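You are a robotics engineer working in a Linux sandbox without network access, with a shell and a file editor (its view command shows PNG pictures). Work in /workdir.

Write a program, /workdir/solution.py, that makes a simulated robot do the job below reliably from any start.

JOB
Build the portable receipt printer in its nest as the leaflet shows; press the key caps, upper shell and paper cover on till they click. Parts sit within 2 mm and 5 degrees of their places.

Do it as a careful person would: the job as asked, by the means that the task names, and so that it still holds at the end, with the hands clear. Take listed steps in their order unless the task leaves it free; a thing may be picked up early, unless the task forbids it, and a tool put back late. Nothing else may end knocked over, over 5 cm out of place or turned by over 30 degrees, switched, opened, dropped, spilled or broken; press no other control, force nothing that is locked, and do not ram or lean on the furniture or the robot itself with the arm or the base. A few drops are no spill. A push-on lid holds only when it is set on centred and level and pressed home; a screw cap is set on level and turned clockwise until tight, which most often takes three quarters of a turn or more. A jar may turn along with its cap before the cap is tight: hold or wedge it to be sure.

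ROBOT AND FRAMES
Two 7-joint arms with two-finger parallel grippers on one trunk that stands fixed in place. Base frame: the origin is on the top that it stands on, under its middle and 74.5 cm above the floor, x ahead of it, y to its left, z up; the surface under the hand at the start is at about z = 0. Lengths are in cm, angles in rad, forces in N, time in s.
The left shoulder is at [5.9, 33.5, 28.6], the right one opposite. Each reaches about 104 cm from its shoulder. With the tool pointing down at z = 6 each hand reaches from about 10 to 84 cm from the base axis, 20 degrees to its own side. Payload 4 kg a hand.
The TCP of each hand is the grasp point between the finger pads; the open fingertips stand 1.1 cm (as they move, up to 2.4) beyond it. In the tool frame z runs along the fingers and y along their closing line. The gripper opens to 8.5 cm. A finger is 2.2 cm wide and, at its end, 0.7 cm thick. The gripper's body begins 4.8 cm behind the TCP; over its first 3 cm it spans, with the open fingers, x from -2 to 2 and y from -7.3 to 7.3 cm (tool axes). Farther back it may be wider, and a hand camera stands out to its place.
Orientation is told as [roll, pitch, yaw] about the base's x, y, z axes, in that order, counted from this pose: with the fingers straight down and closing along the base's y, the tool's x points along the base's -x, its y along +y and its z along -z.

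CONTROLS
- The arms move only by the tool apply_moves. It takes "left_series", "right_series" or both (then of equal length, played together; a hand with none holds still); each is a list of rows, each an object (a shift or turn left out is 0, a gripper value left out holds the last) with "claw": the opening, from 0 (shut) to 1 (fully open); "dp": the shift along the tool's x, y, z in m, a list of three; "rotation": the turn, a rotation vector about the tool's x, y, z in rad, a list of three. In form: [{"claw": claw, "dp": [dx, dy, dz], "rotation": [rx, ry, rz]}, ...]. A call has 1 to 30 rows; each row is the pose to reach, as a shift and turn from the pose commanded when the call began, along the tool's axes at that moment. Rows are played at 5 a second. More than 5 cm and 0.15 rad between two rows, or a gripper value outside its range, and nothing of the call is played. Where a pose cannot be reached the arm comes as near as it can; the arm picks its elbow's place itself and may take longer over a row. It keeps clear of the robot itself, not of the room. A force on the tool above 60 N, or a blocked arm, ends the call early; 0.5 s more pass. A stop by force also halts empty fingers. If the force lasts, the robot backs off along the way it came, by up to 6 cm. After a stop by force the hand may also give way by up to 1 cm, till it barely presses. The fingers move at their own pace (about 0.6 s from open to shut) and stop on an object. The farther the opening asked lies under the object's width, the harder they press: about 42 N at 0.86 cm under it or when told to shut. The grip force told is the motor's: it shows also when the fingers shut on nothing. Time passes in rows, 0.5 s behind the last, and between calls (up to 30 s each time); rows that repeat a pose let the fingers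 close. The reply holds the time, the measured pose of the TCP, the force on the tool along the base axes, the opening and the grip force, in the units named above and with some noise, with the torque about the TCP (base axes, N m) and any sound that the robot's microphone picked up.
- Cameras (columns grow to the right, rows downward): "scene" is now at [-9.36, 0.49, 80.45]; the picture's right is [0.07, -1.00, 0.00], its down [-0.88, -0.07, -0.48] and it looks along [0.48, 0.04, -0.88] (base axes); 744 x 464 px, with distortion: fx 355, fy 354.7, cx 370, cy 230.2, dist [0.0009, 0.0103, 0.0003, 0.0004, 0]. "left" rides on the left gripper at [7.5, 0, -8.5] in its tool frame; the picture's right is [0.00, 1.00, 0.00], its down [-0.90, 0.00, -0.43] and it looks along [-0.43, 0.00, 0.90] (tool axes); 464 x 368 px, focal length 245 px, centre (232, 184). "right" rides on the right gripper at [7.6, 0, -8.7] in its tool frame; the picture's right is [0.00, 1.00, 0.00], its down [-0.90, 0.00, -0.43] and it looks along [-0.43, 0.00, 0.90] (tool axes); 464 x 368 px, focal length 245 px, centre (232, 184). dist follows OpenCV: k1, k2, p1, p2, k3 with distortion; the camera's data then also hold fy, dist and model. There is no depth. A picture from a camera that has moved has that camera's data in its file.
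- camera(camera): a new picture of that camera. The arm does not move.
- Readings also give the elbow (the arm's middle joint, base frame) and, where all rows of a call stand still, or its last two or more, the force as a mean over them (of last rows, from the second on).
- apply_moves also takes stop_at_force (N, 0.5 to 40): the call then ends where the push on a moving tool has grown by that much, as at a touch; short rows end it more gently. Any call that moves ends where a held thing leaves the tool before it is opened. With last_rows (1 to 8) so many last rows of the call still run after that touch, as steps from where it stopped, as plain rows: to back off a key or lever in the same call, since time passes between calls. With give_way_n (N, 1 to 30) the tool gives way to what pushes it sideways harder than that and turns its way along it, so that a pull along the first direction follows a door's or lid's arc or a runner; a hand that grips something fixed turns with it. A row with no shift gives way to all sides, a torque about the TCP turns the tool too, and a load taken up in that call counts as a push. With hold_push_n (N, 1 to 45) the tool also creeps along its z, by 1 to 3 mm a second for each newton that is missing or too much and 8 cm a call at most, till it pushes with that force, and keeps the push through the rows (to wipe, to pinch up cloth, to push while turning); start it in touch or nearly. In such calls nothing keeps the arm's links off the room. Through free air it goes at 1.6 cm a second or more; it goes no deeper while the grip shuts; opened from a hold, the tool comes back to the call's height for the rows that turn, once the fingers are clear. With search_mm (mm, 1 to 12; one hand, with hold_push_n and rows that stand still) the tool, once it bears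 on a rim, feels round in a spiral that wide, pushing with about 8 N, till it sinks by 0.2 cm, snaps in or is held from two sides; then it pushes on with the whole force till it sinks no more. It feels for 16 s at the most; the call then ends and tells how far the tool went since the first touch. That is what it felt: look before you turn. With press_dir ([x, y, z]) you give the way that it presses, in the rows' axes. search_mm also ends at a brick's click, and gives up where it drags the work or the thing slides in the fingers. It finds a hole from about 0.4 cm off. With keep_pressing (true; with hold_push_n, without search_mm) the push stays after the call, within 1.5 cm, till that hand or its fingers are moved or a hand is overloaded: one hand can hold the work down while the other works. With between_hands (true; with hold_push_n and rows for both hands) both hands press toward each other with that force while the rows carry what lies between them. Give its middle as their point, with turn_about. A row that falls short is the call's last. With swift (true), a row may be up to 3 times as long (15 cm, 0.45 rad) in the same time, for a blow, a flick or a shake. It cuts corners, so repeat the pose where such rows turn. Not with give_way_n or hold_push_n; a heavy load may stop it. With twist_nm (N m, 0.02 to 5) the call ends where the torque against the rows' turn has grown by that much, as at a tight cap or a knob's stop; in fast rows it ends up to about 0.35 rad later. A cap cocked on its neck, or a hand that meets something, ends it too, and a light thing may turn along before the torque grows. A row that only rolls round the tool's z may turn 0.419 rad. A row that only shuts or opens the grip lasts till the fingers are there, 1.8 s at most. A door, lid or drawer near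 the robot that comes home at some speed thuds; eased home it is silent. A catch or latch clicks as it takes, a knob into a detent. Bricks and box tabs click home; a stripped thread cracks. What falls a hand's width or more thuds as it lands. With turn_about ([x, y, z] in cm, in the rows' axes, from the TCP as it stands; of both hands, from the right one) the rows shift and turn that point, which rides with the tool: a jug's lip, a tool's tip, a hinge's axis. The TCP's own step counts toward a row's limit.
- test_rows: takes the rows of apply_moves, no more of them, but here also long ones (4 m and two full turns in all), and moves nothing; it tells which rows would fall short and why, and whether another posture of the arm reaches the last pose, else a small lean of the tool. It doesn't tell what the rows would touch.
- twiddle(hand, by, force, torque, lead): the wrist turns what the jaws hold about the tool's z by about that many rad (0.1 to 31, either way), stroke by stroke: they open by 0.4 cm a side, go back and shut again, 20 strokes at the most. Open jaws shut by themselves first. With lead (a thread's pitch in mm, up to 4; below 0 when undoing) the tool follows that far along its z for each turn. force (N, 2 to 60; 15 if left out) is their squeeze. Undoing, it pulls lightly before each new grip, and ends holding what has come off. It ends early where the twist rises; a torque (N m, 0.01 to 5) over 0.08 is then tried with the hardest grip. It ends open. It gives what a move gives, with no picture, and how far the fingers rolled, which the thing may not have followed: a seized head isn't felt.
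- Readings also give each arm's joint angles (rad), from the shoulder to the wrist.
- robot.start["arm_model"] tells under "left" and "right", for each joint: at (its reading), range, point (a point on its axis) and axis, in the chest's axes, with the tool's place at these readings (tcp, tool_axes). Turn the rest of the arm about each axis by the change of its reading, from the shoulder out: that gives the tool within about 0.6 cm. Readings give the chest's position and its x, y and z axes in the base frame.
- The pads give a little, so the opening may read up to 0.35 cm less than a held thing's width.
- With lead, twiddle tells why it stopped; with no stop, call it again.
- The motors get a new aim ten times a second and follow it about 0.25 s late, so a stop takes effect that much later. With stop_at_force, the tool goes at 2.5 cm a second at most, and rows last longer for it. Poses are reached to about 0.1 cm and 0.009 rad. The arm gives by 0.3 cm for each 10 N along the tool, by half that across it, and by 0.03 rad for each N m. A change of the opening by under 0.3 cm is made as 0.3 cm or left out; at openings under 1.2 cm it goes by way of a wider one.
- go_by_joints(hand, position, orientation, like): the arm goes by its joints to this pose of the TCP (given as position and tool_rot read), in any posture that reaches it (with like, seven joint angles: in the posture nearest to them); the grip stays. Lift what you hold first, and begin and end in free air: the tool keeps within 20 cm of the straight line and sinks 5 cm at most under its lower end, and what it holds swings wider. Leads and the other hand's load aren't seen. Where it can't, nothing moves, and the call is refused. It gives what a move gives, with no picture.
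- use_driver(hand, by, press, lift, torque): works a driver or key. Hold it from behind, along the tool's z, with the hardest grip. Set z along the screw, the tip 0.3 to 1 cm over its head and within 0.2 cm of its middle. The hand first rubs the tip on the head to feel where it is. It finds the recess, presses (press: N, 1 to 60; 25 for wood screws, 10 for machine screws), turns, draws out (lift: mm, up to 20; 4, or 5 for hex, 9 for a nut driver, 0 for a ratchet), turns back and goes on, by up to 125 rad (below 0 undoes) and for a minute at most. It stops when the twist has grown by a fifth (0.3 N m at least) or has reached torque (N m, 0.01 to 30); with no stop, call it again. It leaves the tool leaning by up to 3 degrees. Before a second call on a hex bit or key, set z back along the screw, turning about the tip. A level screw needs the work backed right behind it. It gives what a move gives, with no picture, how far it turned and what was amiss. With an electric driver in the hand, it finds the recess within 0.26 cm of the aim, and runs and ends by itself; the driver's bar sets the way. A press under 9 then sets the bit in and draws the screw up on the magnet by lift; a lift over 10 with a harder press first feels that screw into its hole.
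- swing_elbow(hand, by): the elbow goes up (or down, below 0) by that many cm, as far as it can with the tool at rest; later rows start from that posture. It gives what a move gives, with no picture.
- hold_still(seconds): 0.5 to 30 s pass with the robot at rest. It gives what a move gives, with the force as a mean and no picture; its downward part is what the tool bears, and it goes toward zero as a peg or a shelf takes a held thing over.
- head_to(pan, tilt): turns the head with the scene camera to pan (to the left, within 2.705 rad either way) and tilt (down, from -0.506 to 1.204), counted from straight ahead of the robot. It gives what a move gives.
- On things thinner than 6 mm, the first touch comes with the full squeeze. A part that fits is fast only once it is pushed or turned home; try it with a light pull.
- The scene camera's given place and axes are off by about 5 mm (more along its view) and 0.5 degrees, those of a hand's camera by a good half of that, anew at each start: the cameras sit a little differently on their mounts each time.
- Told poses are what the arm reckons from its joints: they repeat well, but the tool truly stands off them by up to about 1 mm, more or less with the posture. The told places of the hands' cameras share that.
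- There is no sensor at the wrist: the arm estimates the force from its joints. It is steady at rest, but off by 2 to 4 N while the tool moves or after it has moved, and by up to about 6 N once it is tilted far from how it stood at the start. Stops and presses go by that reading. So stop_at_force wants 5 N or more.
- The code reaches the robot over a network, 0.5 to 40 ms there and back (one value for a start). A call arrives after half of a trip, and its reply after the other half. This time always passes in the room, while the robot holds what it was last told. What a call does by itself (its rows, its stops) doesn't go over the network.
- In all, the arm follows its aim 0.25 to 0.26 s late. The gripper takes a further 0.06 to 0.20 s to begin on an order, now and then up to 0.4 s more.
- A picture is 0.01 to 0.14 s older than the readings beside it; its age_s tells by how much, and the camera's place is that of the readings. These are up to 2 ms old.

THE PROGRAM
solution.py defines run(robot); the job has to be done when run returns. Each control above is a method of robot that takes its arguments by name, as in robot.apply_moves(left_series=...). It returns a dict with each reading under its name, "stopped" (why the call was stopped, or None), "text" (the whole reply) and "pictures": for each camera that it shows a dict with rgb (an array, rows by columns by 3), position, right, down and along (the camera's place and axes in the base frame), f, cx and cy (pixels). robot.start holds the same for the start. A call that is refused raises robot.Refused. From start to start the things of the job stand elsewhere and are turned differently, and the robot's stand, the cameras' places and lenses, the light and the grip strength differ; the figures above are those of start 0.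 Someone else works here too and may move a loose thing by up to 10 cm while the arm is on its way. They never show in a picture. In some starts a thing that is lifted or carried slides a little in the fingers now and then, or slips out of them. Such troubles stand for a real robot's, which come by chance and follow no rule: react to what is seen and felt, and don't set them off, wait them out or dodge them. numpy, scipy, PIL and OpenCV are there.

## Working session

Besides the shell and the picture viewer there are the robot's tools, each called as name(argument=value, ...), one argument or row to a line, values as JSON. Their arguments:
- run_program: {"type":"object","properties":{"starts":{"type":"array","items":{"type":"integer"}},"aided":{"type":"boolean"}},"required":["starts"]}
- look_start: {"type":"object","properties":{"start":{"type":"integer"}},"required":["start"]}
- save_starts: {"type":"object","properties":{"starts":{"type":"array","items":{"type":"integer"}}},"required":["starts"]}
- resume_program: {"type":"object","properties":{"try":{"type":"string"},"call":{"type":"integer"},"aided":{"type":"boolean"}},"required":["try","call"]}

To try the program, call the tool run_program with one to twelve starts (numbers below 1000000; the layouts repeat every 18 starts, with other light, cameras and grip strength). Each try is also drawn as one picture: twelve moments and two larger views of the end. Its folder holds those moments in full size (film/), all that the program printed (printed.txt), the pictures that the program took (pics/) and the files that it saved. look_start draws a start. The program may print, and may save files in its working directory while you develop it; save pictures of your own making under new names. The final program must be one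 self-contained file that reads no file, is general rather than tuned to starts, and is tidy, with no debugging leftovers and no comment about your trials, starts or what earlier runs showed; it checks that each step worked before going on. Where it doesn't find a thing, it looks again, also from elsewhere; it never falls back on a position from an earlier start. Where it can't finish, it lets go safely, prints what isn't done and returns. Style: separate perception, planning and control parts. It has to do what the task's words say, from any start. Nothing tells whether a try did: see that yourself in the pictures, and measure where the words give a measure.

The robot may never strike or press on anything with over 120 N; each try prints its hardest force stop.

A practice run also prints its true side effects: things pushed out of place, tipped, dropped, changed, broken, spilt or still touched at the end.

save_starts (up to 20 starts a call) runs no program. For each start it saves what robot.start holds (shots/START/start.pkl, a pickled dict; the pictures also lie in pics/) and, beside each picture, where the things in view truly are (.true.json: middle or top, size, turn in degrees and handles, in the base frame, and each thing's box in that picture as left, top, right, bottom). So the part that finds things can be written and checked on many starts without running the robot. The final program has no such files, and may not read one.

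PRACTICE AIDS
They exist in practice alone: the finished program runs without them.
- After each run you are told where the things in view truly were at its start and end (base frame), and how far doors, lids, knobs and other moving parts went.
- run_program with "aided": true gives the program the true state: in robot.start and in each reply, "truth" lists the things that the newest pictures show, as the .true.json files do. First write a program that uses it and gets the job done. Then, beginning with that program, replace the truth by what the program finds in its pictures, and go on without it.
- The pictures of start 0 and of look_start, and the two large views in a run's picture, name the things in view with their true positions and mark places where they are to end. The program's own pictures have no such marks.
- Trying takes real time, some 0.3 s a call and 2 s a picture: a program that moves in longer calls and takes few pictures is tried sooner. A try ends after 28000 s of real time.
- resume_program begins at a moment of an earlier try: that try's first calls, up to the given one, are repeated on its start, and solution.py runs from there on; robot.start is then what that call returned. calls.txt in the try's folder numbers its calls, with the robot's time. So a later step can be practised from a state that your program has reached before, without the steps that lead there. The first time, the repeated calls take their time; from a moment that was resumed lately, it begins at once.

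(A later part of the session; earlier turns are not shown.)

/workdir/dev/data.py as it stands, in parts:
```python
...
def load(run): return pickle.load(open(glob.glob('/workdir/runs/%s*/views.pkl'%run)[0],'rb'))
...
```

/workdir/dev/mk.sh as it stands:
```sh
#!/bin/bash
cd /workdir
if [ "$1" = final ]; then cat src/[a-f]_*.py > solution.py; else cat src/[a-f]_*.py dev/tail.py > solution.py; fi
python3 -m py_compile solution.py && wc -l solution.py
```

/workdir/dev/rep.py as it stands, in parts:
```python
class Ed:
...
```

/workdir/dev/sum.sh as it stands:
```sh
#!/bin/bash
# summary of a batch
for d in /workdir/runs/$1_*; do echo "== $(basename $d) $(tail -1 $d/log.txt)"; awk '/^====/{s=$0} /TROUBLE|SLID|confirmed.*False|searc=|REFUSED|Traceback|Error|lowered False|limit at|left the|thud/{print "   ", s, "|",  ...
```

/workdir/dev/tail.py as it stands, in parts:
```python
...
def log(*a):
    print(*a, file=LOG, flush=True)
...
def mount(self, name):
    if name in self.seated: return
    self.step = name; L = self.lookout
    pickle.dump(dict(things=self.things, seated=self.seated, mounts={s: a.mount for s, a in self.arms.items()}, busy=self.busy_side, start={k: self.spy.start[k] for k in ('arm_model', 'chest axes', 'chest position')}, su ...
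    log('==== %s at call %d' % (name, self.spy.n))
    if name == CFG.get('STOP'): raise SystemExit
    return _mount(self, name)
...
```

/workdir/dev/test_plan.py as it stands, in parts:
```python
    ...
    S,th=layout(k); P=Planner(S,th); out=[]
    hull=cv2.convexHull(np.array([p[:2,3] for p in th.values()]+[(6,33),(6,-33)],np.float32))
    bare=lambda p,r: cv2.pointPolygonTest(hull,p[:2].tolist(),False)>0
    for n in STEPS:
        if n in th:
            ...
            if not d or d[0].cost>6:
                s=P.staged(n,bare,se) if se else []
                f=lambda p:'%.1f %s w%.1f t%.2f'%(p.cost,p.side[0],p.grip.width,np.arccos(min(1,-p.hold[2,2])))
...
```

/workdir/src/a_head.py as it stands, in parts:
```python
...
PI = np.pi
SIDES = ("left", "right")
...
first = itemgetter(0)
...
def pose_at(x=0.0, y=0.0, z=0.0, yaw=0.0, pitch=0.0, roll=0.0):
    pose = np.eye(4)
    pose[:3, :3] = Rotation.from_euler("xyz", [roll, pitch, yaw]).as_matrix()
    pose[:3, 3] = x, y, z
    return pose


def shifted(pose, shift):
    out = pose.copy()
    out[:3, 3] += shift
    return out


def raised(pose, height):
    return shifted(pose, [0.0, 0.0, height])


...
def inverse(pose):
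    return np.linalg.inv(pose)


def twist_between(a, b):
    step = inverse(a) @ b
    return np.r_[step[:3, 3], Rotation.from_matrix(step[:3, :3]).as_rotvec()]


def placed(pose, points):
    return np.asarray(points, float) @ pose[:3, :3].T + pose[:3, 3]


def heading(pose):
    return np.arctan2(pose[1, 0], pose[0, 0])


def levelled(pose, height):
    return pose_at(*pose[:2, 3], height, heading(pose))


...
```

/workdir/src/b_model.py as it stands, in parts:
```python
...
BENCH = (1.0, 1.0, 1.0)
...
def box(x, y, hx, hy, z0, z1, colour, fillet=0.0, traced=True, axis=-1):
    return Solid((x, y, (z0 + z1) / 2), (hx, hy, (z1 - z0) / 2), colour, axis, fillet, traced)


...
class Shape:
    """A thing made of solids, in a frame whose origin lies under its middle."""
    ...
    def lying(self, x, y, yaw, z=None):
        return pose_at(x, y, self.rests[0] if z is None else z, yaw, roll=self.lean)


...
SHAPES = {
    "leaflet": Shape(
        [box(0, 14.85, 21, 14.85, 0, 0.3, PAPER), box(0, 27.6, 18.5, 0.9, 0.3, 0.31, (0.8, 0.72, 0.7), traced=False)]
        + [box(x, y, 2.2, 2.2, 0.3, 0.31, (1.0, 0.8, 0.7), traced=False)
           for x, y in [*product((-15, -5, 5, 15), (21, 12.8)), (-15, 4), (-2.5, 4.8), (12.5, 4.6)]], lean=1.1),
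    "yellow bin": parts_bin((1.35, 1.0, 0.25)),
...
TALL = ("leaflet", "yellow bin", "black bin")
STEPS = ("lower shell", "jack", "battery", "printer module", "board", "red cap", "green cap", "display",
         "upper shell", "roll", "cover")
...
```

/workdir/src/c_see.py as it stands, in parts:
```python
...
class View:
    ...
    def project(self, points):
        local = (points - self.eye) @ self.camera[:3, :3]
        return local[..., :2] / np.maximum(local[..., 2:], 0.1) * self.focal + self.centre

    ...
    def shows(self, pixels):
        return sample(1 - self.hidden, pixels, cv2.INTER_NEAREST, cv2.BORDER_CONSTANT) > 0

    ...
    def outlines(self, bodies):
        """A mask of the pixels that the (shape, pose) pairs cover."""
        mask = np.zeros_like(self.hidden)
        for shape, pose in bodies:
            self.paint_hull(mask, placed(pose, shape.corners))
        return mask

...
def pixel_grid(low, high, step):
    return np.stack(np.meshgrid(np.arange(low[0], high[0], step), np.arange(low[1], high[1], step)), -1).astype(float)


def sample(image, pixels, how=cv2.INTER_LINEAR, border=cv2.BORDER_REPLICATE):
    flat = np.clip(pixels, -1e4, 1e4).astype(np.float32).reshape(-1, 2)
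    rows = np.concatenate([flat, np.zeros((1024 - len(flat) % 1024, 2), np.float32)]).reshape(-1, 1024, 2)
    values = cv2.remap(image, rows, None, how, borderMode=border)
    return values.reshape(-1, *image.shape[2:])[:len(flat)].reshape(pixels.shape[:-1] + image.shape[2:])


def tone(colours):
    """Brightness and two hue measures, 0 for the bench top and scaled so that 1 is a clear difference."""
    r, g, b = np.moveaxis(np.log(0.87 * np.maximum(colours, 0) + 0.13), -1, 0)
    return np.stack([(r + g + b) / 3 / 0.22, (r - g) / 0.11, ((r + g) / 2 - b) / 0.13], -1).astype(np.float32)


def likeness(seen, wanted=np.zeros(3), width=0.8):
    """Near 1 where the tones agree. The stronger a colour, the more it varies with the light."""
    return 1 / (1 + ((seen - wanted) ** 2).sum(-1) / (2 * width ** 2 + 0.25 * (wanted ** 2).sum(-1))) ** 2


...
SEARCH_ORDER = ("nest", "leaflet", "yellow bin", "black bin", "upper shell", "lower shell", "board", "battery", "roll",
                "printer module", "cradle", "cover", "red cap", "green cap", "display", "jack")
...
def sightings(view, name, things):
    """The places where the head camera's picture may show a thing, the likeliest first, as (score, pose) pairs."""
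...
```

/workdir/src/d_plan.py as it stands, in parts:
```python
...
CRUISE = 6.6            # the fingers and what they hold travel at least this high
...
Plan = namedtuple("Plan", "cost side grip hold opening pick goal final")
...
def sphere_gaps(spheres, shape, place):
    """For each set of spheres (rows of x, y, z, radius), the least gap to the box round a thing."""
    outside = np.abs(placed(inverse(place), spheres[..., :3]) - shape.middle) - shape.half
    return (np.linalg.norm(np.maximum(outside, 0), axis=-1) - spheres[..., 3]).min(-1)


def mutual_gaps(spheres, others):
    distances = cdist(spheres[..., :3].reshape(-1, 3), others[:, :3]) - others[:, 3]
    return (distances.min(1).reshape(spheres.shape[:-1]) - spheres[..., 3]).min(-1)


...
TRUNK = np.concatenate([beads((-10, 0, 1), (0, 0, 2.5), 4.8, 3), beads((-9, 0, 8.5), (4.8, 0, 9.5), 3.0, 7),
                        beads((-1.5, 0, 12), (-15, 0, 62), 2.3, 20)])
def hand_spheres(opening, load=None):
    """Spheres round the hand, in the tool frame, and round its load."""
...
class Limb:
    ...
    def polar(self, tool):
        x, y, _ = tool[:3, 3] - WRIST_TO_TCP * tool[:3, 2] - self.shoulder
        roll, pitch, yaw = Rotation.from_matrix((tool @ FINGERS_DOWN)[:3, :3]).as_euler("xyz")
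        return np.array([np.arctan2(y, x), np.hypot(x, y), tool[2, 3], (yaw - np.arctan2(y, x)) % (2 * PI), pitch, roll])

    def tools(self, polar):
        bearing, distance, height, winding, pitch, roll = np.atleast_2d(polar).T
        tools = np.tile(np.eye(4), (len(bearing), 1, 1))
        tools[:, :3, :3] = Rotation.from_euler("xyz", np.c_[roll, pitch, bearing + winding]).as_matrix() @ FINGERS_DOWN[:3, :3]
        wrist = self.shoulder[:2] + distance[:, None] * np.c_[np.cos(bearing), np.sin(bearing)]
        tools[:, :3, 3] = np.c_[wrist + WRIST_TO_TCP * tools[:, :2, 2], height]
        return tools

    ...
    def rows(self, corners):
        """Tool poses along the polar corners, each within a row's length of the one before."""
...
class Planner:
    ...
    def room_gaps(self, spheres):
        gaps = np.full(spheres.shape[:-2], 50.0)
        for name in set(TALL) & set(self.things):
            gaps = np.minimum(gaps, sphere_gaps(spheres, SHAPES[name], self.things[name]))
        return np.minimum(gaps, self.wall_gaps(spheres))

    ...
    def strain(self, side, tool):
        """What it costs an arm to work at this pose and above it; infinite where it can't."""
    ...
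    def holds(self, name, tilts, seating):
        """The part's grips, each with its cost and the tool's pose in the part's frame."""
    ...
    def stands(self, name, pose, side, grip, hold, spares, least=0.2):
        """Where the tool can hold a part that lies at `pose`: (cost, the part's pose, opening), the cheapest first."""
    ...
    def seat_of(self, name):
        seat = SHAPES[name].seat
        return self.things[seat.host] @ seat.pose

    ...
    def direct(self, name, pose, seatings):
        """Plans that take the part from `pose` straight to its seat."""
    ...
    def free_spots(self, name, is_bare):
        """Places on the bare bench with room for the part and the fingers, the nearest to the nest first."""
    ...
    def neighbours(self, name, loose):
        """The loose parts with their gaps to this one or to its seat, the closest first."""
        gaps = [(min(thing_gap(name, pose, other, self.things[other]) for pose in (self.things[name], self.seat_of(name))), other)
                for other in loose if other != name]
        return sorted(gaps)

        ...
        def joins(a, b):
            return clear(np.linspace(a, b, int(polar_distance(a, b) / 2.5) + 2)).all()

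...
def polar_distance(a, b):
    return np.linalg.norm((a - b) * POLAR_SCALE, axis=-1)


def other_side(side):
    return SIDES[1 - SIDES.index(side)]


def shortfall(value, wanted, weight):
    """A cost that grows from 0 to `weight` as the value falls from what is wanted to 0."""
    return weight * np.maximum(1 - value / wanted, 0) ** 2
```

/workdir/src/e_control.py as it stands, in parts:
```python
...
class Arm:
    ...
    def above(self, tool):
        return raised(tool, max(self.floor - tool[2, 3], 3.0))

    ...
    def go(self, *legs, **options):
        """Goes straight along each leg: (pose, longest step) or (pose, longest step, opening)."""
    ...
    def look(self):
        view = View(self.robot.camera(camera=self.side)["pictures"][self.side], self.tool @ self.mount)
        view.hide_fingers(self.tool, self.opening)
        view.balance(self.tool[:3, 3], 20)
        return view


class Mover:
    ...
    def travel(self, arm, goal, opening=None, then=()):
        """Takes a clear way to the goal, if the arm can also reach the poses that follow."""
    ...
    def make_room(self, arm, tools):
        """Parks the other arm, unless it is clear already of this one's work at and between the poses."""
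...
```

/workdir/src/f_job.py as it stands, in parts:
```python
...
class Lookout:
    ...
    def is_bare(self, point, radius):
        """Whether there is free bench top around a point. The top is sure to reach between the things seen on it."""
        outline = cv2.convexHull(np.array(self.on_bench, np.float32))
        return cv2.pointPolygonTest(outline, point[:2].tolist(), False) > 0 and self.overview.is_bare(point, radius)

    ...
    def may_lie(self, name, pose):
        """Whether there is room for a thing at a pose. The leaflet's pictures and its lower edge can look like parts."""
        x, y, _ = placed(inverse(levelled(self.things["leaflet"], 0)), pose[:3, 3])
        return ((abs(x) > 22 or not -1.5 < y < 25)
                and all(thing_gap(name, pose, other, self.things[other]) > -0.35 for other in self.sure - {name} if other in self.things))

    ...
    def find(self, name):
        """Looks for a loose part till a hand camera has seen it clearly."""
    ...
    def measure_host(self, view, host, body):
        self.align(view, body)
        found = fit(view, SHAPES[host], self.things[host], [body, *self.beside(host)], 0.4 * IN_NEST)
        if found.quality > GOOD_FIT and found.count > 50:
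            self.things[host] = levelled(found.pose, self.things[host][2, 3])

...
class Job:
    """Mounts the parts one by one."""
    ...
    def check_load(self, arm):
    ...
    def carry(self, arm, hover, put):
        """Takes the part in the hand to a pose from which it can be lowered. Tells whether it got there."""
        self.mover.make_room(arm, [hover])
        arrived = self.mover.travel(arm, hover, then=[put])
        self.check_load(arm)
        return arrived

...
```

View /tmp/m0.png

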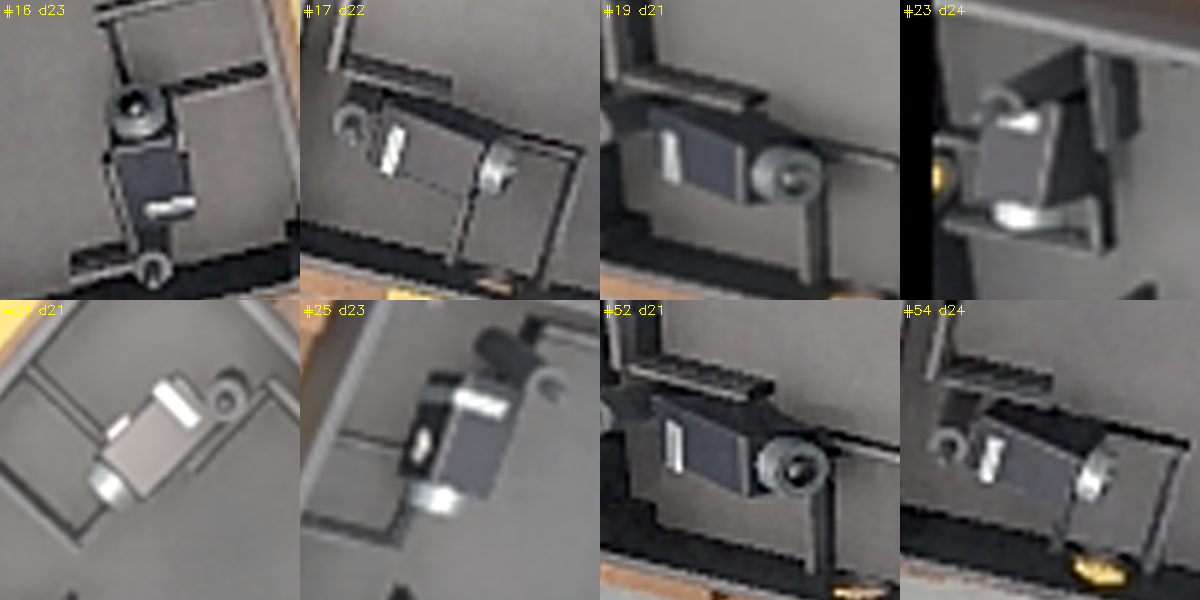

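```bash
cd /workdir; cp -r src /tmp/src_022; cat > /tmp/e1.py <<'E'
exec(open('/workdir/dev/rep.py').read())
e=Ed('c_see.py')
e.between('    def is_bare(self, point, radius):','    def paint_hull','')
e('''def told_camera(picture):''','''class BenchMap:
    """Where the bench top has been seen bare, in cells of 1 cm."""

    REACH = 95

    def __init__(self, supports):
        cells = pixel_grid([-self.REACH] * 2, [self.REACH + 1] * 2, 1)
        self.points = np.dstack([cells, np.zeros(cells.shape[:2])])
        self.bare = np.zeros(cells.shape[:2], np.uint8)
        self.supports = supports        # points where things stand; the top is sure to reach between them

    def add(self, view):
        pixels = view.project(self.points)
        self.bare |= view.shows(pixels) & (likeness(tone(sample(view.balanced, pixels)), width=1.0) > 0.35)

    def hull(self, points):
        return cv2.convexHull(np.round(np.array(points)[:, :2] + self.REACH).astype(np.int32))

    def room(self, bodies):
        """A function of points: how far the bare top reaches round each, with the (shape, pose) pairs on it."""
        top = cv2.fillConvexPoly(np.zeros_like(self.bare), self.hull(self.supports), 1)
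        free = cv2.dilate(top, np.ones((11, 11), np.uint8)) & cv2.medianBlur(self.bare, 3)
        for shape, pose in bodies:
            cv2.fillConvexPoly(free, self.hull(placed(pose, shape.corners)), 0)
        distances = cv2.distanceTransform(free, cv2.DIST_L2, 5)
        return lambda points: sample(distances, points[..., :2] + self.REACH)


def told_camera(picture):''')
e=Ed('b_model.py')
e('''WALL = Shape([box(0, 69.5, 300, 50, -75, 200, BENCH)])      # in a level frame at the leaflet's lower edge
''','''# The wall, and the ground at and behind it, in a level frame at the leaflet's lower edge.
WALL = Shape([box(0, 69.5, 300, 50, -75, 200, BENCH)])
BACKGROUND = Shape([box(0, 44, 70, 30, 0, 0.1, BENCH)])
''')
e=Ed('d_plan.py')
e('''        self.dice = np.random.default_rng(0)

    # ---- clearance
''','''        self.bench = BenchMap([limb.shoulder for limb in self.limbs.values()])
        self.dice = np.random.default_rng(0)

    # ---- clearance

    def room(self, skip=None):
        return self.bench.room([(SHAPES[name], pose) for name, pose in self.things.items() if name != skip])

    def toll(self, load):
        """A function of the tool's poses: the cost of having a load there. It is safest over the bare bench."""
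        shape, room = SHAPES[load.name], self.room()

        def toll(tools):
            below = (tools @ load.pose @ [*shape.middle, 1]) * [1, 1, 0, 0]
            gaps = [room(below), sphere_gaps(below[:, None], SHAPES["nest"], self.things["nest"])]
            return [1, 3] @ np.maximum(1 - np.array(gaps) / (0.8 * shape.radius + 1), 0)
        return toll

    def top_near(self, point, reach):
        """The height of the tallest of the low things within reach of a point."""
        return max(placed(pose, SHAPES[name].corners)[:, 2].max() for name, pose in self.things.items()
                   if name not in TALL and np.linalg.norm(pose[:2, 3] - point[:2]) < reach + SHAPES[name].radius)
''')
e.between('    def free_spots(','    def neighbours(','''    def free_spots(self, name):
        """Places on the bare bench with room for the part and the fingers, the nearest to the nest first."""
        nest, radius = self.things["nest"][:3, 3], SHAPES[name].radius
        points = np.c_[pixel_grid((-42, -42), (43, 43), 3).reshape(-1, 2) + nest[:2], np.zeros(29 ** 2)]
        spheres = np.c_[points, np.full(len(points), radius)][:, None]
        gaps = np.min([self.room(name)(points) - radius, self.room_gaps(spheres + [0, 0, 0, 6]),
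                       mutual_gaps(spheres, np.concatenate([TRUNK, *(limb.column for limb in self.limbs.values())])) - 5], axis=0)
        nearest = np.min([np.linalg.norm(points - limb.shoulder * [1, 1, 0], axis=1) for limb in self.limbs.values()], axis=0)
        spots = []
        for k in np.argsort(shortfall(gaps, 5, 60) + np.linalg.norm(points - nest, axis=1) + 20 * (nearest < 27)):
            if gaps[k] > 1.2 and all(np.linalg.norm(points[k] - spot) > 6 for spot in spots):
                spots.append(points[k])
        return spots[:10]

    def stops(self, name, seatings):
        """Poses for a part on the bench, each with its cost. Given seatings, it must be able to go on to its seat."""
        shape = SHAPES[name]
        for rank, spot in enumerate(self.free_spots(name)):
            for yaw in np.arange(0, 2 * PI / shape.fold, PI / 4) if shape.fold else [0.0]:
                pose = shape.lying(*spot[:2], yaw, 0.0)
                onward = min((plan.cost for plan in self.direct(name, pose, seatings)), default=np.inf) if seatings else 0.0
                if np.isfinite(onward):
                    yield onward + 0.2 * rank, pose

    def via_bench(self, name, picks, seatings=()):
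        """Completes plans that end with the part in the hand: it is set down at a handy place. The cheapest first."""
        plans = []
        for onward, stop in self.stops(name, seatings) if picks else ():
            for plan in picks:
                for put_cost, goal, _ in self.stands(name, stop, plan.side, plan.grip, plan.hold, (1.0,))[:2]:
                    swing = self.swing(plan.side, plan.pick, goal @ plan.hold)
                    plans.append(plan._replace(cost=plan.cost + put_cost + onward + 0.15 * swing, goal=goal))
            if len(plans) > 24 * len(picks):
                break
        return sorted(plans, key=first)

    def staged(self, name, seatings):
        """Plans that take the part by any grip, if need be with the tool tilted, and set it down at a handier place."""
        picks = [Plan(cost + stand[0], side, grip, hold, stand[2], stand[1] @ hold, None, False)
                 for side, (cost, grip, hold) in product(SIDES, self.holds(name, (0.0, 0.25, -0.25, 0.5, -0.5), False))
                 for stand in self.picks(name, self.things[name], side, grip, hold)[:4]]
        return self.via_bench(name, sorted(picks, key=first)[:8], seatings)

''')
e.between('    def sweep(','    def ways(','''    def porches(self, side, load, now, over):
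        """Tool poses beside the nest from which the camera sees both the load and its seat, which lies under `over`."""
        toll, limb, found = self.toll(load), self.limbs[side], []
        for angle, distance in product(np.arange(-2, 3) * PI / 4, (0, 3, 6, 7.5, 9, 10.5, 12)):
            tool = shifted(over, pose_at(yaw=heading(over) + angle)[:3, 0] * -distance)
            room = self.room_gaps(limb.spheres(tool, hand_spheres(load.grip.width, load)))
            cost = (self.strain(side, raised(tool, -3)) + shortfall(room, 6, 6) + 2 * toll(tool[None])[0] + 0.8 * abs(angle)
                    + 0.25 * distance + shortfall(distance, 6, 4) + 0.05 * np.linalg.norm((tool - now)[:2, 3]))
            found += [(cost, tool)] * bool(np.isfinite(cost) and room > 1.5)
        return [tool for _, tool in sorted(found, key=first)[:12:3]] + [over]

    def sweep(self, point):
        """Points all over the work area; first those that are near the given one or have not been seen bare."""
        points = np.c_[pixel_grid((-45, -45), (46, 46), 15).reshape(-1, 2), np.zeros(49)]
        points = placed(self.things["nest"], points[np.linalg.norm(points, axis=1) < 51])
        points = points[self.room_gaps(np.c_[points, np.ones(len(points))][:, None]) > 2]
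        return points[np.argsort(np.linalg.norm(points - point, axis=1) + 5 * self.room()(points))]

    # ---- ways

    def detours(self, limb, ends, floor, load, count=400):
        """Polar poses to go by between two ends, those that make the cheapest way first."""
        between = ends[0] + self.dice.random((count, 1)) * (ends[1] - ends[0])
        anywhere = between.copy()
        anywhere[:, :4] = self.dice.uniform([ends[:, 0].min() - 0.4, 22, floor, 0.6],
                                            [ends[:, 0].max() + 0.4, 62, floor + 25, 2 * PI - 0.6], (count, 4))
        points = np.choose(self.dice.choice(4, (count, 6), p=[0.2, 0.2, 0.2, 0.4]), [*ends, between, anywhere])
        points[0] = ends.mean(0)
        costs = polar_distance(points, ends[:, None])
        if load:
            legs = np.linspace(ends[:, None], points, 12)
            costs *= 1 + self.toll(load)(limb.tools(legs.reshape(-1, 6))).reshape(12, 2, count).mean(0)
            costs += points[:, 2] - floor
        return points[np.argsort(costs.sum(0))]

''')
e('''    def ways(self, side, start, goal, hand, floor, other_arm):
        """Clear ways between two polar poses, as tool poses, with the TCP above `floor` between them; short ones first."""
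        limb, ends = self.limbs[side], np.array([start, goal])
''','''    def ways(self, side, start, goal, opening, load, floor, other_arm):
        """Clear ways between two polar poses, as tool poses, with the TCP above `floor` between them; cheap ones first."""
        limb, hand, ends = self.limbs[side], hand_spheres(opening, load), np.array([start, goal])
''')
e('''        if joins(*ends):
            yield limb.rows([start, *ends, goal])
        trees, points = [[[end]] for end in ends], self.detours(ends, floor)
''','''        trees, points = [[[end]] for end in ends], self.detours(limb, ends, floor, load)
''')
e=Ed('e_control.py')
e('''            hand = hand_spheres(max(arm.opening, opening or 0), arm.load)
            ways = self.planner.ways(arm.side, arm.polar, arm.limb.polar(goal), hand, arm.floor,
                                     self.arms[other_side(arm.side)].spheres)
''','''            ways = self.planner.ways(arm.side, arm.polar, arm.limb.polar(goal), max(arm.opening, opening or 0), arm.load,
                                     arm.floor, self.arms[other_side(arm.side)].spheres)
''')
e=Ed('f_job.py')
e('''        self.things = planner.things
        self.seated = []''','''        self.things, self.bench = planner.things, planner.bench
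        self.seated = []''')
e('''        self.on_bench = [limb.shoulder[:2] for limb in planner.limbs.values()]
''','')
e.between('    def is_bare(','    # ---- with the head','')
e.between('''        for name in SEARCH_ORDER:
            if name not in self.things and''','    def look_round','''        for name in SEARCH_ORDER:
            if name not in self.things and (name == "nest" or "nest" in self.things):
                finds = [find for find in sightings(view, name, self.things) if name not in STEPS or self.may_lie(name, find[1])]
                self.leads[name] = [pose[:3, 3] for _, pose in finds[:4]]
                if finds and finds[0][0] > (0.2 if name in STEPS else 0.25):
                    self.things[name] = finds[0][1]
            if name in TALL and name in self.things:
                view.hidden |= view.outlines([(SHAPES[name], self.things[name])])
            if name == TALL[-1] and "leaflet" in self.things:
                view.hidden |= view.outlines([(BACKGROUND, levelled(self.things["leaflet"], 0))])
        self.bench.add(view)
        self.overview = view

''')
e('''        self.on_bench += list(placed(self.things["nest"], [(-30, 20, 0), (30, 20, 0)])[:, :2])''','''        self.bench.supports += list(placed(self.things["nest"], [(-30, 20, 0), (30, 20, 0)]))''')
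e('self.on_bench.append(pose[:2, 3])','self.bench.supports.append(pose[:3, 3])')
e('''        return ((abs(x) > 22 or not -1.5 < y < 25)
''','''        return (y < (14 if abs(x) > 22 else -1.5)
''')
e('''        for name in (*self.loose, "cradle"):
''','''        self.bench.add(view)
        for name in (*self.loose, "cradle"):
''')
e('self.planner.staged(name, self.lookout.is_bare, seatings)','self.planner.staged(name, seatings)')
e('''        plans = (self.planner.via_bench(name, held, self.lookout.is_bare, seatings)
                 or self.planner.via_bench(name, held, self.lookout.is_bare))
''','''        plans = self.planner.via_bench(name, held, seatings) or self.planner.via_bench(name, held)
''')
e('''    def carry(self, arm, hover, put):
        """Takes the part in the hand to a pose from which it can be lowered. Tells whether it got there."""
        self.mover.make_room(arm, [hover])
        arrived = self.mover.travel(arm, hover, then=[put])''','''    def carry(self, arm, hover, put):
        """Takes the part in the hand to a pose from which it can go on to `put`. Tells whether it got there."""
        self.mover.make_room(arm, [hover, arm.above(put)])
        arrived = self.mover.travel(arm, hover, then=[arm.above(put), put])''')
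e('''        """Brings the part over its host and measures both; gives the tool's pose that seats the part."""''','''        """Brings the part up to its host and measures both; gives the tool's pose that seats the part."""''')
e('''        ahead = placed(pose, shape.corners)[:, 0].max()
        if not self.carry(arm, arm.above(put @ pose_at(x=-np.clip(1.3 * (ahead - 1.3), 0, 6))), put):
''','''        if not any(self.carry(arm, porch, put) for porch in self.planner.porches(arm.side, arm.load, arm.tool, arm.above(put))):
''')
e('''        gate, slack = seat.lead - release, 0.35 if seat.press or seat.clicks else 0.28
''','''        gate = seat.lead - release
        slack = 0.35 if seat.press or seat.clicks else max(0.28, 0.35 * gate)
        least = arm.floor - CRUISE + self.planner.top_near(put[:3, 3], 14 + SHAPES[arm.load.name].radius) + 0.8
        entry = raised(put, max(least - put[2, 3], gate + 0.8))
''')
e('''        arm.go((arm.above(put), 3), (raised(put, gate + 0.8), 1.5), (raised(put, gate + 0.4), 0.25))
''','''        arm.go((entry, 2.5), (entry, 1), (entry, 1), (raised(put, gate + 0.8), 1.5), (raised(put, gate + 0.4), 0.25))
        self.check_load(arm)
''')
E
python3 /tmp/e1.py
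sed -i 's/sure=L.sure, leads=L.leads, on_bench=L.on_bench,/sure=L.sure, leads=L.leads, bare=L.bench.bare, supports=L.bench.supports,/; s/self.on_bench = ST\[.on_bench.\]/self.bench.bare = ST["bare"]; self.bench.supports = ST["supports"]/' dev/tail.py
python3 - <<'E'
s=open('/workdir/dev/test_plan.py').read()
s=s.replace("""    hull=cv2.convexHull(np.array([p[:2,3] for p in th.values()]+[(6,33),(6,-33)],np.float32))
    bare=lambda p,r: cv2.pointPolygonTest(hull,p[:2].tolist(),False)>0
""","""    P.bench.bare[:]=1; P.bench.supports+=[p[:3,3] for n,p in th.items() if n not in TALL]
""").replace("P.staged(n,bare,se)","P.staged(n,se)")
open('/workdir/dev/test_plan.py','w').write(s)
E
bash dev/mk.sh; python3 dev/test_plan.py 5 7; grep -v '^  \[' runs/022_start174/log.txt | sed -n '1,/==== lower/p' | grep -v "fit \|park" | cut -c1-120 | head -70
```

```text
2036 solution.py
5 jack [11.  1.] seat 2.7 r w1.3 t0.00 direct - staged 5.7 l w1.3 t0.25 0s
    printer module [ -7. -12.] seat 13.0 r w5.5 t0.35 direct 15.7 r w5.5 t0.20 staged 15.2 r w7.1 t0.00 0s
    red cap [ 4. 60.] seat 2.9 r w1.3 t0.00 direct - staged 3.8 l w1.3 t0.00 2s
    green cap [-1. 31.] seat 2.4 r w1.3 t0.00 direct - staged 7.6 r w1.3 t0.25 2s
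    display [15. 35.] seat 2.9 r w3.4 t0.00 direct - staged 6.1 r w3.4 t0.25 0s
    upper shell [35. 44.] seat 9.0 r w4.7 t0.35 direct - staged 10.1 l w6.5 t0.00 0s
    roll [ 9. 63.] seat 13.7 r w3.0 t0.35 direct - staged 14.6 l w5.7 t0.00 1s
    cover [25. 62.] seat 6.8 r w5.2 t0.35 direct - staged 7.7 l w7.0 t0.00 1s
7 display [10.  3.] seat 1.8 l w3.4 t0.00 direct - staged 5.6 l w2.0 t0.25 1s
overview 31s
      nest [32.33  0.52]  1
      leaflet [53.84 -0.78] vs truth [-2.5  -0.12  0.1 ] -1.5 1
      yellow bin MISSING  0
      black bin [ 67.46 -50.39]  1
      upper shell [ 30.55 -15.24] vs truth [ 0.45 -0.64  0.01] 0.4 1
      lower shell [29.39 33.22] vs truth [ 0.39 -0.18 -0.26] 0.5 1
      board [42.23  9.78] vs truth [ 0.63 -0.42  0.03] 1.8 1
      battery [13.79  8.1 ] vs truth [ 0.39 -0.5  -0.06] 1.5 1
      roll [49.21  5.73] vs truth [ 0.51 -0.47 -0.  ] -0.5 1
      printer module [42.18 25.27] vs truth [ 0.49 -0.31 -0.04] -0.8 2
      cradle [ 32.31 -26.71] vs truth [ 0.51 -0.71 -0.05] 0.0 1
      cover [ 44.58 -28.9 ] vs truth [ 0.78 -0.8  -0.02] 1.0 1
      red cap [ 43.84 -10.83] vs truth [ 0.74 -0.63 -0.01] 0.0 1
      green cap [15.21  1.17] vs truth [ 0.31 -0.63 -0.01] 0.0 2
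      display [33.14  8.23] vs truth [ 0.74 -0.47  0.02] 0.8 3
      jack MISSING  4
calibrate left
      best nest q0.88 n81 [31.85  0.79  0.08] 
      best nest q0.89 n81 [31.85  0.79  0.08] 
      best nest q0.82 n84 [31.99  1.12  0.01] 
      best nest q0.87 n73 [31.69  1.22  0.05] 
      calibrated on nest [0.26 0.22 0.08] [ 0.45 -0.13 -0.14] q0.89 [31.82  1.03 -0.  ] -89.5
      best board q0.77 n128 [41.58 10.27  1.41] vs truth [-0.02  0.07  0.04] 0.2
      best board q0.77 n128 [41.58 10.27  1.41] vs truth [-0.02  0.07  0.04] 0.2
      best display q0.46 n20 [32.39  8.69  0.  ] vs truth [-0.01 -0.01  0.02] 0.7
      best display q0.46 n20 [32.39  8.69  0.  ] vs truth [-0.01 -0.01  0.02] 0.7
      best roll q0.62 n17 [48.79  6.44  0.  ] vs truth [0.09 0.24 0.  ] 0.8
      best roll q0.62 n17 [48.79  6.44  0.  ] vs truth [0.09 0.24 0.  ] 0.8
calibrate right
      best nest q0.91 n82 [31.7   1.18  0.24] 
      best nest q0.91 n82 [31.7   1.18  0.24] 
      best nest q0.92 n85 [32.06  1.16  0.25] 
      best nest q0.89 n79 [31.89  0.81  0.25] 
      calibrated on nest [0.01 0.04 0.32] [-0.11 -0.23 -0.1 ] q0.92 [31.85  1.02  0.  ] -90.3
      best battery q0.82 n30 [13.4   8.75  0.  ] vs truth [ 0.    0.15 -0.05] 0.0
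      best battery q0.82 n30 [13.4   8.75  0.  ] vs truth [ 0.    0.15 -0.05] 0.1
      best red cap q0.84 n21 [ 43.14 -10.22  -0.  ] vs truth [ 0.03 -0.02 -0.01] 0.0
      best red cap q0.84 n21 [ 43.14 -10.22  -0.  ] vs truth [ 0.04 -0.02 -0.01] 0.0
      best green cap q0.76 n21 [14.9   1.91 -0.  ] vs truth [ 0.    0.11 -0.01] 0.0
      best green cap q0.76 n21 [14.9   1.91 -0.  ] vs truth [ 0.    0.11 -0.01] 0.0
      best display q0.47 n20 [32.57  8.71 -0.  ] vs truth [0.17 0.01 0.02] 0.3
      best display q0.47 n20 [32.57  8.71 -0.  ] vs truth [0.17 0.01 0.02] 0.5
find lower shell
view_of [28.88 33.73  0.  ]
      best lower shell q0.80 n139 [28.92 33.44 -0.  ] vs truth [-0.08  0.04 -0.26] 0.5
      best lower shell q0.80 n141 [28.92 33.44 -0.  ] vs truth [-0.08  0.04 -0.26] 0.6
find jack
view_of [52.59  8.08  0.  ]
      best jack q0.35 n6 [53.56 -2.03 -0.  ] vs truth [  0.06 -35.03  -0.03] 175.1
view_of [52.48  2.3   0.  ]
      best jack q0.31 n16 [41.17  5.44  0.  ] vs truth [-12.33 -27.56  -0.02] -34.2
view_of [-16.87  -9.41   0.  ]
      best jack q0.23 n17 [ -9.52 -22.43  -0.  ] vs truth [-63.02 -55.43  -0.03] -41.5
view_of [10.02 29.25  0.  ]
withdraw [31.85  1.02  0.  ]
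look_round 
overview 7s
      yellow bin [66.29 53.6 ] vs truth [ 0.47  0.6  -0.05] -0.2 1
      jack MISSING  4
view_of [-18.73  -8.08   0.  ]
view_of [ 2.12 28.71  0.  ]
view_of [-14.93  -6.76   0.  ]
      best jack q0.20 n17 [-8.55  1.24 -0.  ] vs truth [-62.05 -31.76  -0.03] -80.6
view_of [ 55.14 -22.11   0.  ]
      best jack q0.34 n17 [ 55.55 -21.93   0.  ] vs truth [  2.05 -54.93  -0.02] 130.8
      best cover q0.81 n17 [ 43.83 -28.12  -0.  ] vs truth [ 0.03 -0.02 -0.02] -0.1
      best cover q0.81 n17 [ 43.83 -28.12  -0.  ] vs truth [ 0.03 -0.02 -0.02] -0.1
view_of [31.85  1.02  0.  ]
      best jack q0.30 n9 [41.7  6.5 -0. ] vs truth [-11.8  -26.5   -0.03] -33.3
```

```bash
cd /workdir; cat > dev/p_cmp.py <<'E'
_lu = Job.line_up
def line_up(self, arm, turn):
    put = _lu(self, arm, turn); name, pose, grip = load = arm.load; shape = SHAPES[name]
    keep, porch = dict(self.things), arm.aim
    ahead = placed(pose, shape.corners)[:, 0].max()
    arm.go((arm.above(put @ pose_at(x=-np.clip(1.3 * (ahead - 1.3), 0, 6))), 2.5)); arm.go((arm.aim, 1)); self.check_load(arm)
    view = arm.look(); self.lookout.measure_host(view, shape.seat.host, (shape, arm.tool @ pose))
    d = twist_between(self.planner.seat_of(name) @ raised(turn, grip.release) @ inverse(pose), put)
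    log('      CMP %s porch' % name, twist_between(put, porch)[:2].round(1), 'diff', d[:2], '%.2f' % np.degrees(d[5]))
    self.things.update(keep); arm.go((porch, 2.5)); self.check_load(arm)
    return put
Job.line_up = line_up
E
echo "PATCH='/workdir/dev/p_cmp.py'; CAP=1400" > dev/cfg.py; bash dev/mk.sh
```

```text
2036 solution.py
```

run_program(
  starts=[167,169,180,182],
  aided=true,
)

```text
start 167: the program ran to its end; ended at 907 s after 446 calls; force stops 0; side effects: none; picture: runs/023_start167/film.png
truly, at the start (base frame, cm): grey lower shell middle [32.4, 14.3, 1.4], turned -50.0 degrees; blue battery pack middle [15.0, -7.6, 1.0], turned 10.0 degrees; charging jack middle [11.0, 1.4, 0.6], turned -175.0 degrees; yellow-labelled printer module middle [-7.2, -11.6, 1.6], turned -177.0 degrees; green control board middle [-0.4, 19.4, 1.9], turned 94.0 degrees; display module middle [15.2, 35.4, 0.6], turned 75.0 degrees; white paper roll middle [9.3, 63.1, 1.5], turned -134.0 degrees; green key cap middle [-1.2, 30.8, 0.6], turned 56.0 degrees; red key cap middle [3.8, 60.2, 0.6], turned -27.0 degrees; orange upper shell middle [34.7, 43.8, 1.3], turned -124.0 degrees; smoked paper cover middle [24.8, 62.2, 0.6], turned -7.0 degrees
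truly, at the end (base frame, cm): grey lower shell middle [13.3, 23.9, 2.2], turned 90.0 degrees; blue battery pack middle [15.0, -7.6, 1.0], turned 10.0 degrees; charging jack middle [19.3, 24.0, 1.6], turned 0.0 degrees; yellow-labelled printer module middle [-7.2, -11.6, 1.6], turned -177.0 degrees; green control board middle [-0.4, 19.4, 1.9], turned 94.0 degrees; display module middle [15.2, 35.4, 0.6], turned 75.0 degrees; white paper roll middle [9.3, 63.1, 1.5], turned -134.0 degrees; green key cap middle [-1.2, 30.8, 0.6], turned 56.0 degrees; red key cap middle [3.8, 60.2, 0.6], turned -27.0 degrees; smoked paper cover middle [24.8, 62.2, 0.6], turned -7.0 degrees; white receipt printer middle [-7.3, -86.5, 6.2], turned 90.0 degrees; yellow parts bin middle [-20.8, -28.0, 3.8], turned 90.0 degrees
Stopped: the jack is nowhere to be seen. Not mounted: jack, battery, printer module, board, red cap, green cap, display, upper shell, roll, cover.

start 169: the program ran to its end; ended at 1427 s after 461 calls; force stops 0; side effects: none; picture: runs/023_start169/film.png
truly, at the start (base frame, cm): grey lower shell middle [34.5, 19.7, 1.4], turned -119.0 degrees; blue battery pack middle [52.2, 19.8, 1.0], turned 43.0 degrees; charging jack middle [35.8, -1.0, 0.6], turned -108.0 degrees; yellow-labelled printer module middle [45.9, 30.7, 1.6], turned 142.0 degrees; green control board middle [42.0, 7.1, 1.9], turned -133.0 degrees; display module middle [10.5, 2.7, 0.6], turned -133.0 degrees; white paper roll middle [4.8, 8.5, 1.5], turned 133.0 degrees; green key cap middle [14.4, -12.8, 0.6], turned 156.0 degrees; red key cap middle [30.1, -0.9, 0.6], turned -135.0 degrees; orange upper shell middle [-12.7, -7.4, 1.3], turned 64.0 degrees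; smoked paper cover middle [15.8, -5.0, 0.6], turned -45.0 degrees; leaflet middle [42.0, -16.4, 13.3], turned -136.0 degrees; yellow parts bin middle [84.0, 19.2, 3.8], turned -135.0 degrees
truly, at the end (base frame, cm): grey lower shell middle [23.2, 6.5, 2.2], turned -135.0 degrees; charging jack middle [18.9, 10.9, 1.6], turned 135.0 degrees; yellow-labelled printer module middle [26.2, 3.4, 2.7], turned 45.0 degrees; green control board middle [21.7, 8.0, 3.6], turned -135.0 degrees; display module middle [22.5, 7.2, 3.9], turned -136.0 degrees; white paper roll middle [4.8, 8.5, 1.5], turned 133.0 degrees; green key cap middle [22.2, 10.6, 4.2], turned 178.0 degrees; red key cap middle [19.1, 7.5, 4.2], turned 135.0 degrees; orange upper shell middle [14.3, -13.7, 1.6], turned -93.0 degrees; smoked paper cover middle [15.8, -5.0, 0.6], turned -45.0 degrees; roll cradle middle [4.1, -12.6, 0.6], turned -135.0 degrees; leaflet middle [42.0, -16.4, 13.3], turned -136.0 degrees; board rest middle [42.0, 7.1, 0.7], turned -133.0 degrees; black parts bin middle [11.9, -52.9, 3.8], turned -135.0 degrees

start 180: the program ran to its end; ended at 487 s after 306 calls; force stops 0; side effects: none; picture: runs/023_start180/film.png
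truly, at the start (base frame, cm): grey lower shell middle [30.9, 16.0, 1.4], turned -65.0 degrees; blue battery pack middle [10.6, 23.9, 1.0], turned 155.0 degrees; charging jack middle [14.1, 1.2, 0.6], turned -116.0 degrees; yellow-labelled printer module middle [51.9, 28.5, 1.6], turned 73.0 degrees; green control board middle [46.1, 14.9, 1.9], turned -98.0 degrees; display module middle [27.8, -29.5, 0.6], turned 12.0 degrees; white paper roll middle [18.1, -21.0, 1.5], turned 102.0 degrees; green key cap middle [11.4, -26.7, 0.6], turned -148.0 degrees; red key cap middle [32.5, -5.9, 0.6], turned 136.0 degrees; orange upper shell middle [38.1, -13.3, 1.3], turned -89.0 degrees; smoked paper cover middle [25.2, -10.3, 0.6], turned 109.0 degrees; board rest middle [46.1, 14.9, 0.7], turned -98.0 degrees; leaflet middle [61.7, -0.3, 13.3], turned -90.0 degrees; roll cradle middle [25.3, -21.8, 0.6], turned -84.0 degrees
truly, at the end (base frame, cm): grey lower shell middle [31.8, 1.0, 2.2], turned -90.0 degrees; yellow-labelled printer module middle [36.1, 0.9, 2.7], turned 90.0 degrees; green control board middle [29.8, 1.0, 3.6], turned -90.0 degrees; display module middle [30.9, 1.0, 3.9], turned 90.0 degrees; white paper roll middle [36.8, 0.9, 3.0], turned 90.0 degrees; green key cap middle [28.3, 3.2, 4.2], turned -99.0 degrees; red key cap middle [28.3, -1.2, 4.2], turned 136.0 degrees; orange upper shell middle [31.8, 1.0, 3.9], turned -90.0 degrees; smoked paper cover middle [36.5, 1.0, 5.2], turned 90.0 degrees; board rest middle [46.1, 14.9, 0.7], turned -98.0 degrees; yellow parts bin middle [65.8, 53.0, 3.8], turned -90.0 degrees

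start 182: the program ran to its end; ended at 464 s after 293 calls; force stops 0; side effects: none; picture: runs/023_start182/film.png
truly, at the start (base frame, cm): grey lower shell middle [44.2, 36.2, 1.4], turned -15.0 degrees; blue battery pack middle [12.5, 18.7, 1.0], turned 5.0 degrees; charging jack middle [15.5, 12.4, 0.6], turned -73.0 degrees; yellow-labelled printer module middle [28.1, 33.6, 1.6], turned 91.0 degrees; green control board middle [34.0, 11.7, 1.9], turned -83.0 degrees; display module middle [20.1, 0.4, 0.6], turned 116.0 degrees; white paper roll middle [39.9, -30.3, 1.5], turned 120.0 degrees; green key cap middle [40.1, -5.9, 0.6], turned -46.0 degrees; red key cap middle [60.8, -27.9, 0.6], turned 135.0 degrees; orange upper shell middle [36.9, -14.0, 1.3], turned -95.0 degrees; smoked paper cover middle [5.8, -20.9, 0.6], turned -143.0 degrees; leaflet middle [63.4, 1.6, 13.3], turned -91.0 degrees; roll cradle middle [31.8, -26.0, 0.6], turned -90.0 degrees; black parts bin middle [65.8, -49.0, 3.8], turned -90.0 degrees
truly, at the end (base frame, cm): grey lower shell middle [31.8, 1.0, 2.2], turned -90.0 degrees; yellow-labelled printer module middle [36.0, 1.0, 2.7], turned 90.0 degrees; green control board middle [29.8, 1.0, 3.6], turned -90.0 degrees; display module middle [30.9, 1.0, 3.9], turned 90.0 degrees; white paper roll middle [36.7, 1.1, 2.9], turned 90.0 degrees; green key cap middle [28.3, 3.2, 4.2], turned -51.0 degrees; red key cap middle [28.3, -1.2, 4.2], turned 180.0 degrees; orange upper shell middle [31.8, 1.0, 3.9], turned -90.0 degrees; smoked paper cover middle [36.5, 1.0, 5.2], turned -90.0 degrees; yellow parts bin middle [65.8, 53.0, 3.8], turned -90.0 degrees; roll cradle middle [31.8, -26.0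, 0.6], turned -90.0 degrees; board rest middle [34.0, 11.7, 0.7], turned -83.0 degrees
```

```bash
cd /workdir; grep -h CMP runs/023_*/log.txt | sort | cut -c10-; dev/sum.sh 023 14 | cut -c1-200
```

```text
 battery porch [-0.  10.5] diff [ 0.03 -0.02] 0.04
 battery porch [-10.5  -0. ] diff [0.01 0.01] -0.03
 battery porch [-10.5  -0.1] diff [0.01 0.02] -0.16
 board porch [  0.  -12.1] diff [-0.03  0.04] -0.05
 board porch [-12.   0.] diff [ 0.04 -0.07] -0.20
 board porch [-12.1  -0. ] diff [0.04 0.02] -0.05
 cover porch [-10.6  -0. ] diff [ 0.04 -0.03] -0.28
 cover porch [-9.  -0.1] diff [ 0.01 -0.04] -0.12
 display porch [ 0.4 -9. ] diff [-0.15  0.03] -0.13
 display porch [ 0.8 -9.1] diff [-0.1   0.08] -0.26
 display porch [-0.1 -8.9] diff [-0.07 -0.03] 0.50
 display porch [-10.5   0.1] diff [ 0.   -0.05] 0.22
 display porch [-12.   -0.1] diff [0.06 0.02] 0.05
 green cap porch [-0.1 -7.6] diff [0.02 0.02] 0.18
 green cap porch [-6. -0.] diff [0.01 0.02] 0.00
 green cap porch [-6. -0.] diff [0.01 0.02] 0.11
 jack porch [ 0.  -9.1] diff [0.01 0.05] -0.18
 jack porch [-5.2 -5.4] diff [0.04 0.04] -0.06
 jack porch [-6. -0.] diff [ 0.01 -0.  ] 0.01
 jack porch [0. 9.] diff [0.04 0.06] 0.10
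 lower shell porch [  0.1 -12. ] diff [-0.14  0.07] -0.07
 lower shell porch [ -0. -12.] diff [0.03 0.1 ] 0.09
 lower shell porch [ -0. -12.] diff [0.05 0.1 ] -0.03
 lower shell porch [ -0.1 -12.1] diff [-0.06  0.05] 0.08
 lower shell porch [-0.5 12. ] diff [-0.13 -0.04] 0.15
 printer module porch [  0.  -12.1] diff [0.01 0.03] -0.11
 printer module porch [  0.1 -10.5] diff [-0.03  0.03] -0.11
 printer module porch [ -0.  -10.5] diff [ 0.04 -0.  ] -0.12
 red cap porch [-10.5  -0. ] diff [ 0.04 -0.01] 0.18
 red cap porch [-10.6  -0. ] diff [0.06 0.04] 0.03
 red cap porch [-11.2  -0.1] diff [0.1  0.03] -0.31
 roll porch [ -0.  -10.6] diff [0.01 0.04] -0.16
 roll porch [-0.  10.6] diff [ 0.02 -0.07] 0.05
 upper shell porch [ -0.  -12.1] diff [0.05 0.08] -0.43
 upper shell porch [ 0. 12.] diff [ 0.03 -0.02] -0.05
== 023_start167 END seated 1 clock 907.3 pics 117 cpu 325
    ==== lower shell at call 110 |       SLID [0.2  0.04 0.55]
    ==== jack at call 133 |   [164] 305.9 r n2 hold_=8 press=[-0.006999942833473391, -0.0, 0.9999755001000413] searc=3 [18.91, 23.93, 3.92] yaw -3.12 F [1.5, 0.7, 0.4] o 1.32 j 1.2 0.9 -0.3 -1.5 sto
    ==== jack at call 133 |       confirmed jack False [ 0.21 -0.32 -0.02] [ 0.   0.  -0.4]
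    ==== jack at call 133 |    TROUBLE in insert the jack did not stay in its place
    ==== jack at call 133 |    TROUBLE in next_part the jack is nowhere to be seen
    ==== jack at call 133 |    TROUBLE in next_part the jack is nowhere to be seen
== 023_start169 END seated 8 clock 1427.3 pics 116 cpu 1015
    ==== lower shell at call 40 |   [48] 246.7 l n6  [30.55, 16.95, 9.54] yaw 2.63 F [-0.9, 1.3, 1.1] o 0.0 j 0.7 0.3 0.2 0.1 stopped in row 6 (left hand): the held thing left the tool 
    ==== lower shell at call 40 |    TROUBLE in take the lower shell slipped out of the fingers
    ==== lower shell at call 40 |   [67] 274.1 l n10  [25.84, 12.08, 9.7] yaw 2.36 F [0.7, -1.1, -1.1] o 0.0 j 0.9 0.3 0.1 0.1 stopped in row 1 (left hand): the held thing left the tool 
    ==== lower shell at call 40 |    TROUBLE in insert the lower shell slipped out of the fingers
    ==== red cap at call 165 |       SLID [-0.09 -0.02 -0.01]
    ==== red cap at call 165 |   [184] 448.4 l n2 hold_=16 press=[0.11375323640157595, 0.0019870167438938257, 0.9935070472687277] searc=3 [18.73, 7.06, 6.32] yaw 0.78 F [0.0, 0.0, 3.8] o 1.28 j 1.1 0.
    ==== display at call 206 |       SLID [ 0.1  -0.   -0.26]
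    ==== display at call 206 |   [238] 549.9 l n2 hold_=8 press=[-0.0868902910275923, -3.469446951953614e-18, 0.9962178864711978] searc=3 [22.26, 7.23, 6.12] yaw 2.37 F [3.5, 0.9, 10.2] o 3.4 j 1.1 0.
    ==== display at call 206 |       lowered False [ 0.14 -0.03 -0.32] [ 0.2 -1.  -0.4]
    ==== display at call 206 |   [249] 579.6 l n2 hold_=8 press=[-0.08489768280241604, 0.001992778020485284, 0.9963876817236059] searc=3 [22.17, 7.39, 6.11] yaw 2.36 F [2.1, -4.5, 11.4] o 3.4 j 1.1 0.
    ==== display at call 206 |       lowered False [ 0.14 -0.08 -0.31] [ 0.1 -0.8  0. ]
    ==== display at call 206 |    TROUBLE in insert the display does not go into its place
    ==== upper shell at call 275 |   [288] 638.1 r n30  [20.36, -14.13, 10.79] yaw -1.68 F [-0.6, 1.7, 0.0] o 3.72 j 0.7 0.2 -0.2 0.5 stopped in row 24 (right hand): the held thing left the tool 
    ==== upper shell at call 275 |    TROUBLE in insert the upper shell slipped out of the fingers
== 023_start180 END seated 11 clock 487.4 pics 71 cpu 109
== 023_start182 END seated 11 clock 463.9 pics 70 cpu 108
    ==== cover at call 268 |   [289] 457.9 l n2 hold_=16 press=[0.001999998666666933, 0.001999994666670933, 0.9999960000053332] searc=3 [36.57, 1.06, 6.7] yaw 0.00 F [-1.7, 1.5, 2.0] o 7.01 j 0.5 0.7
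```

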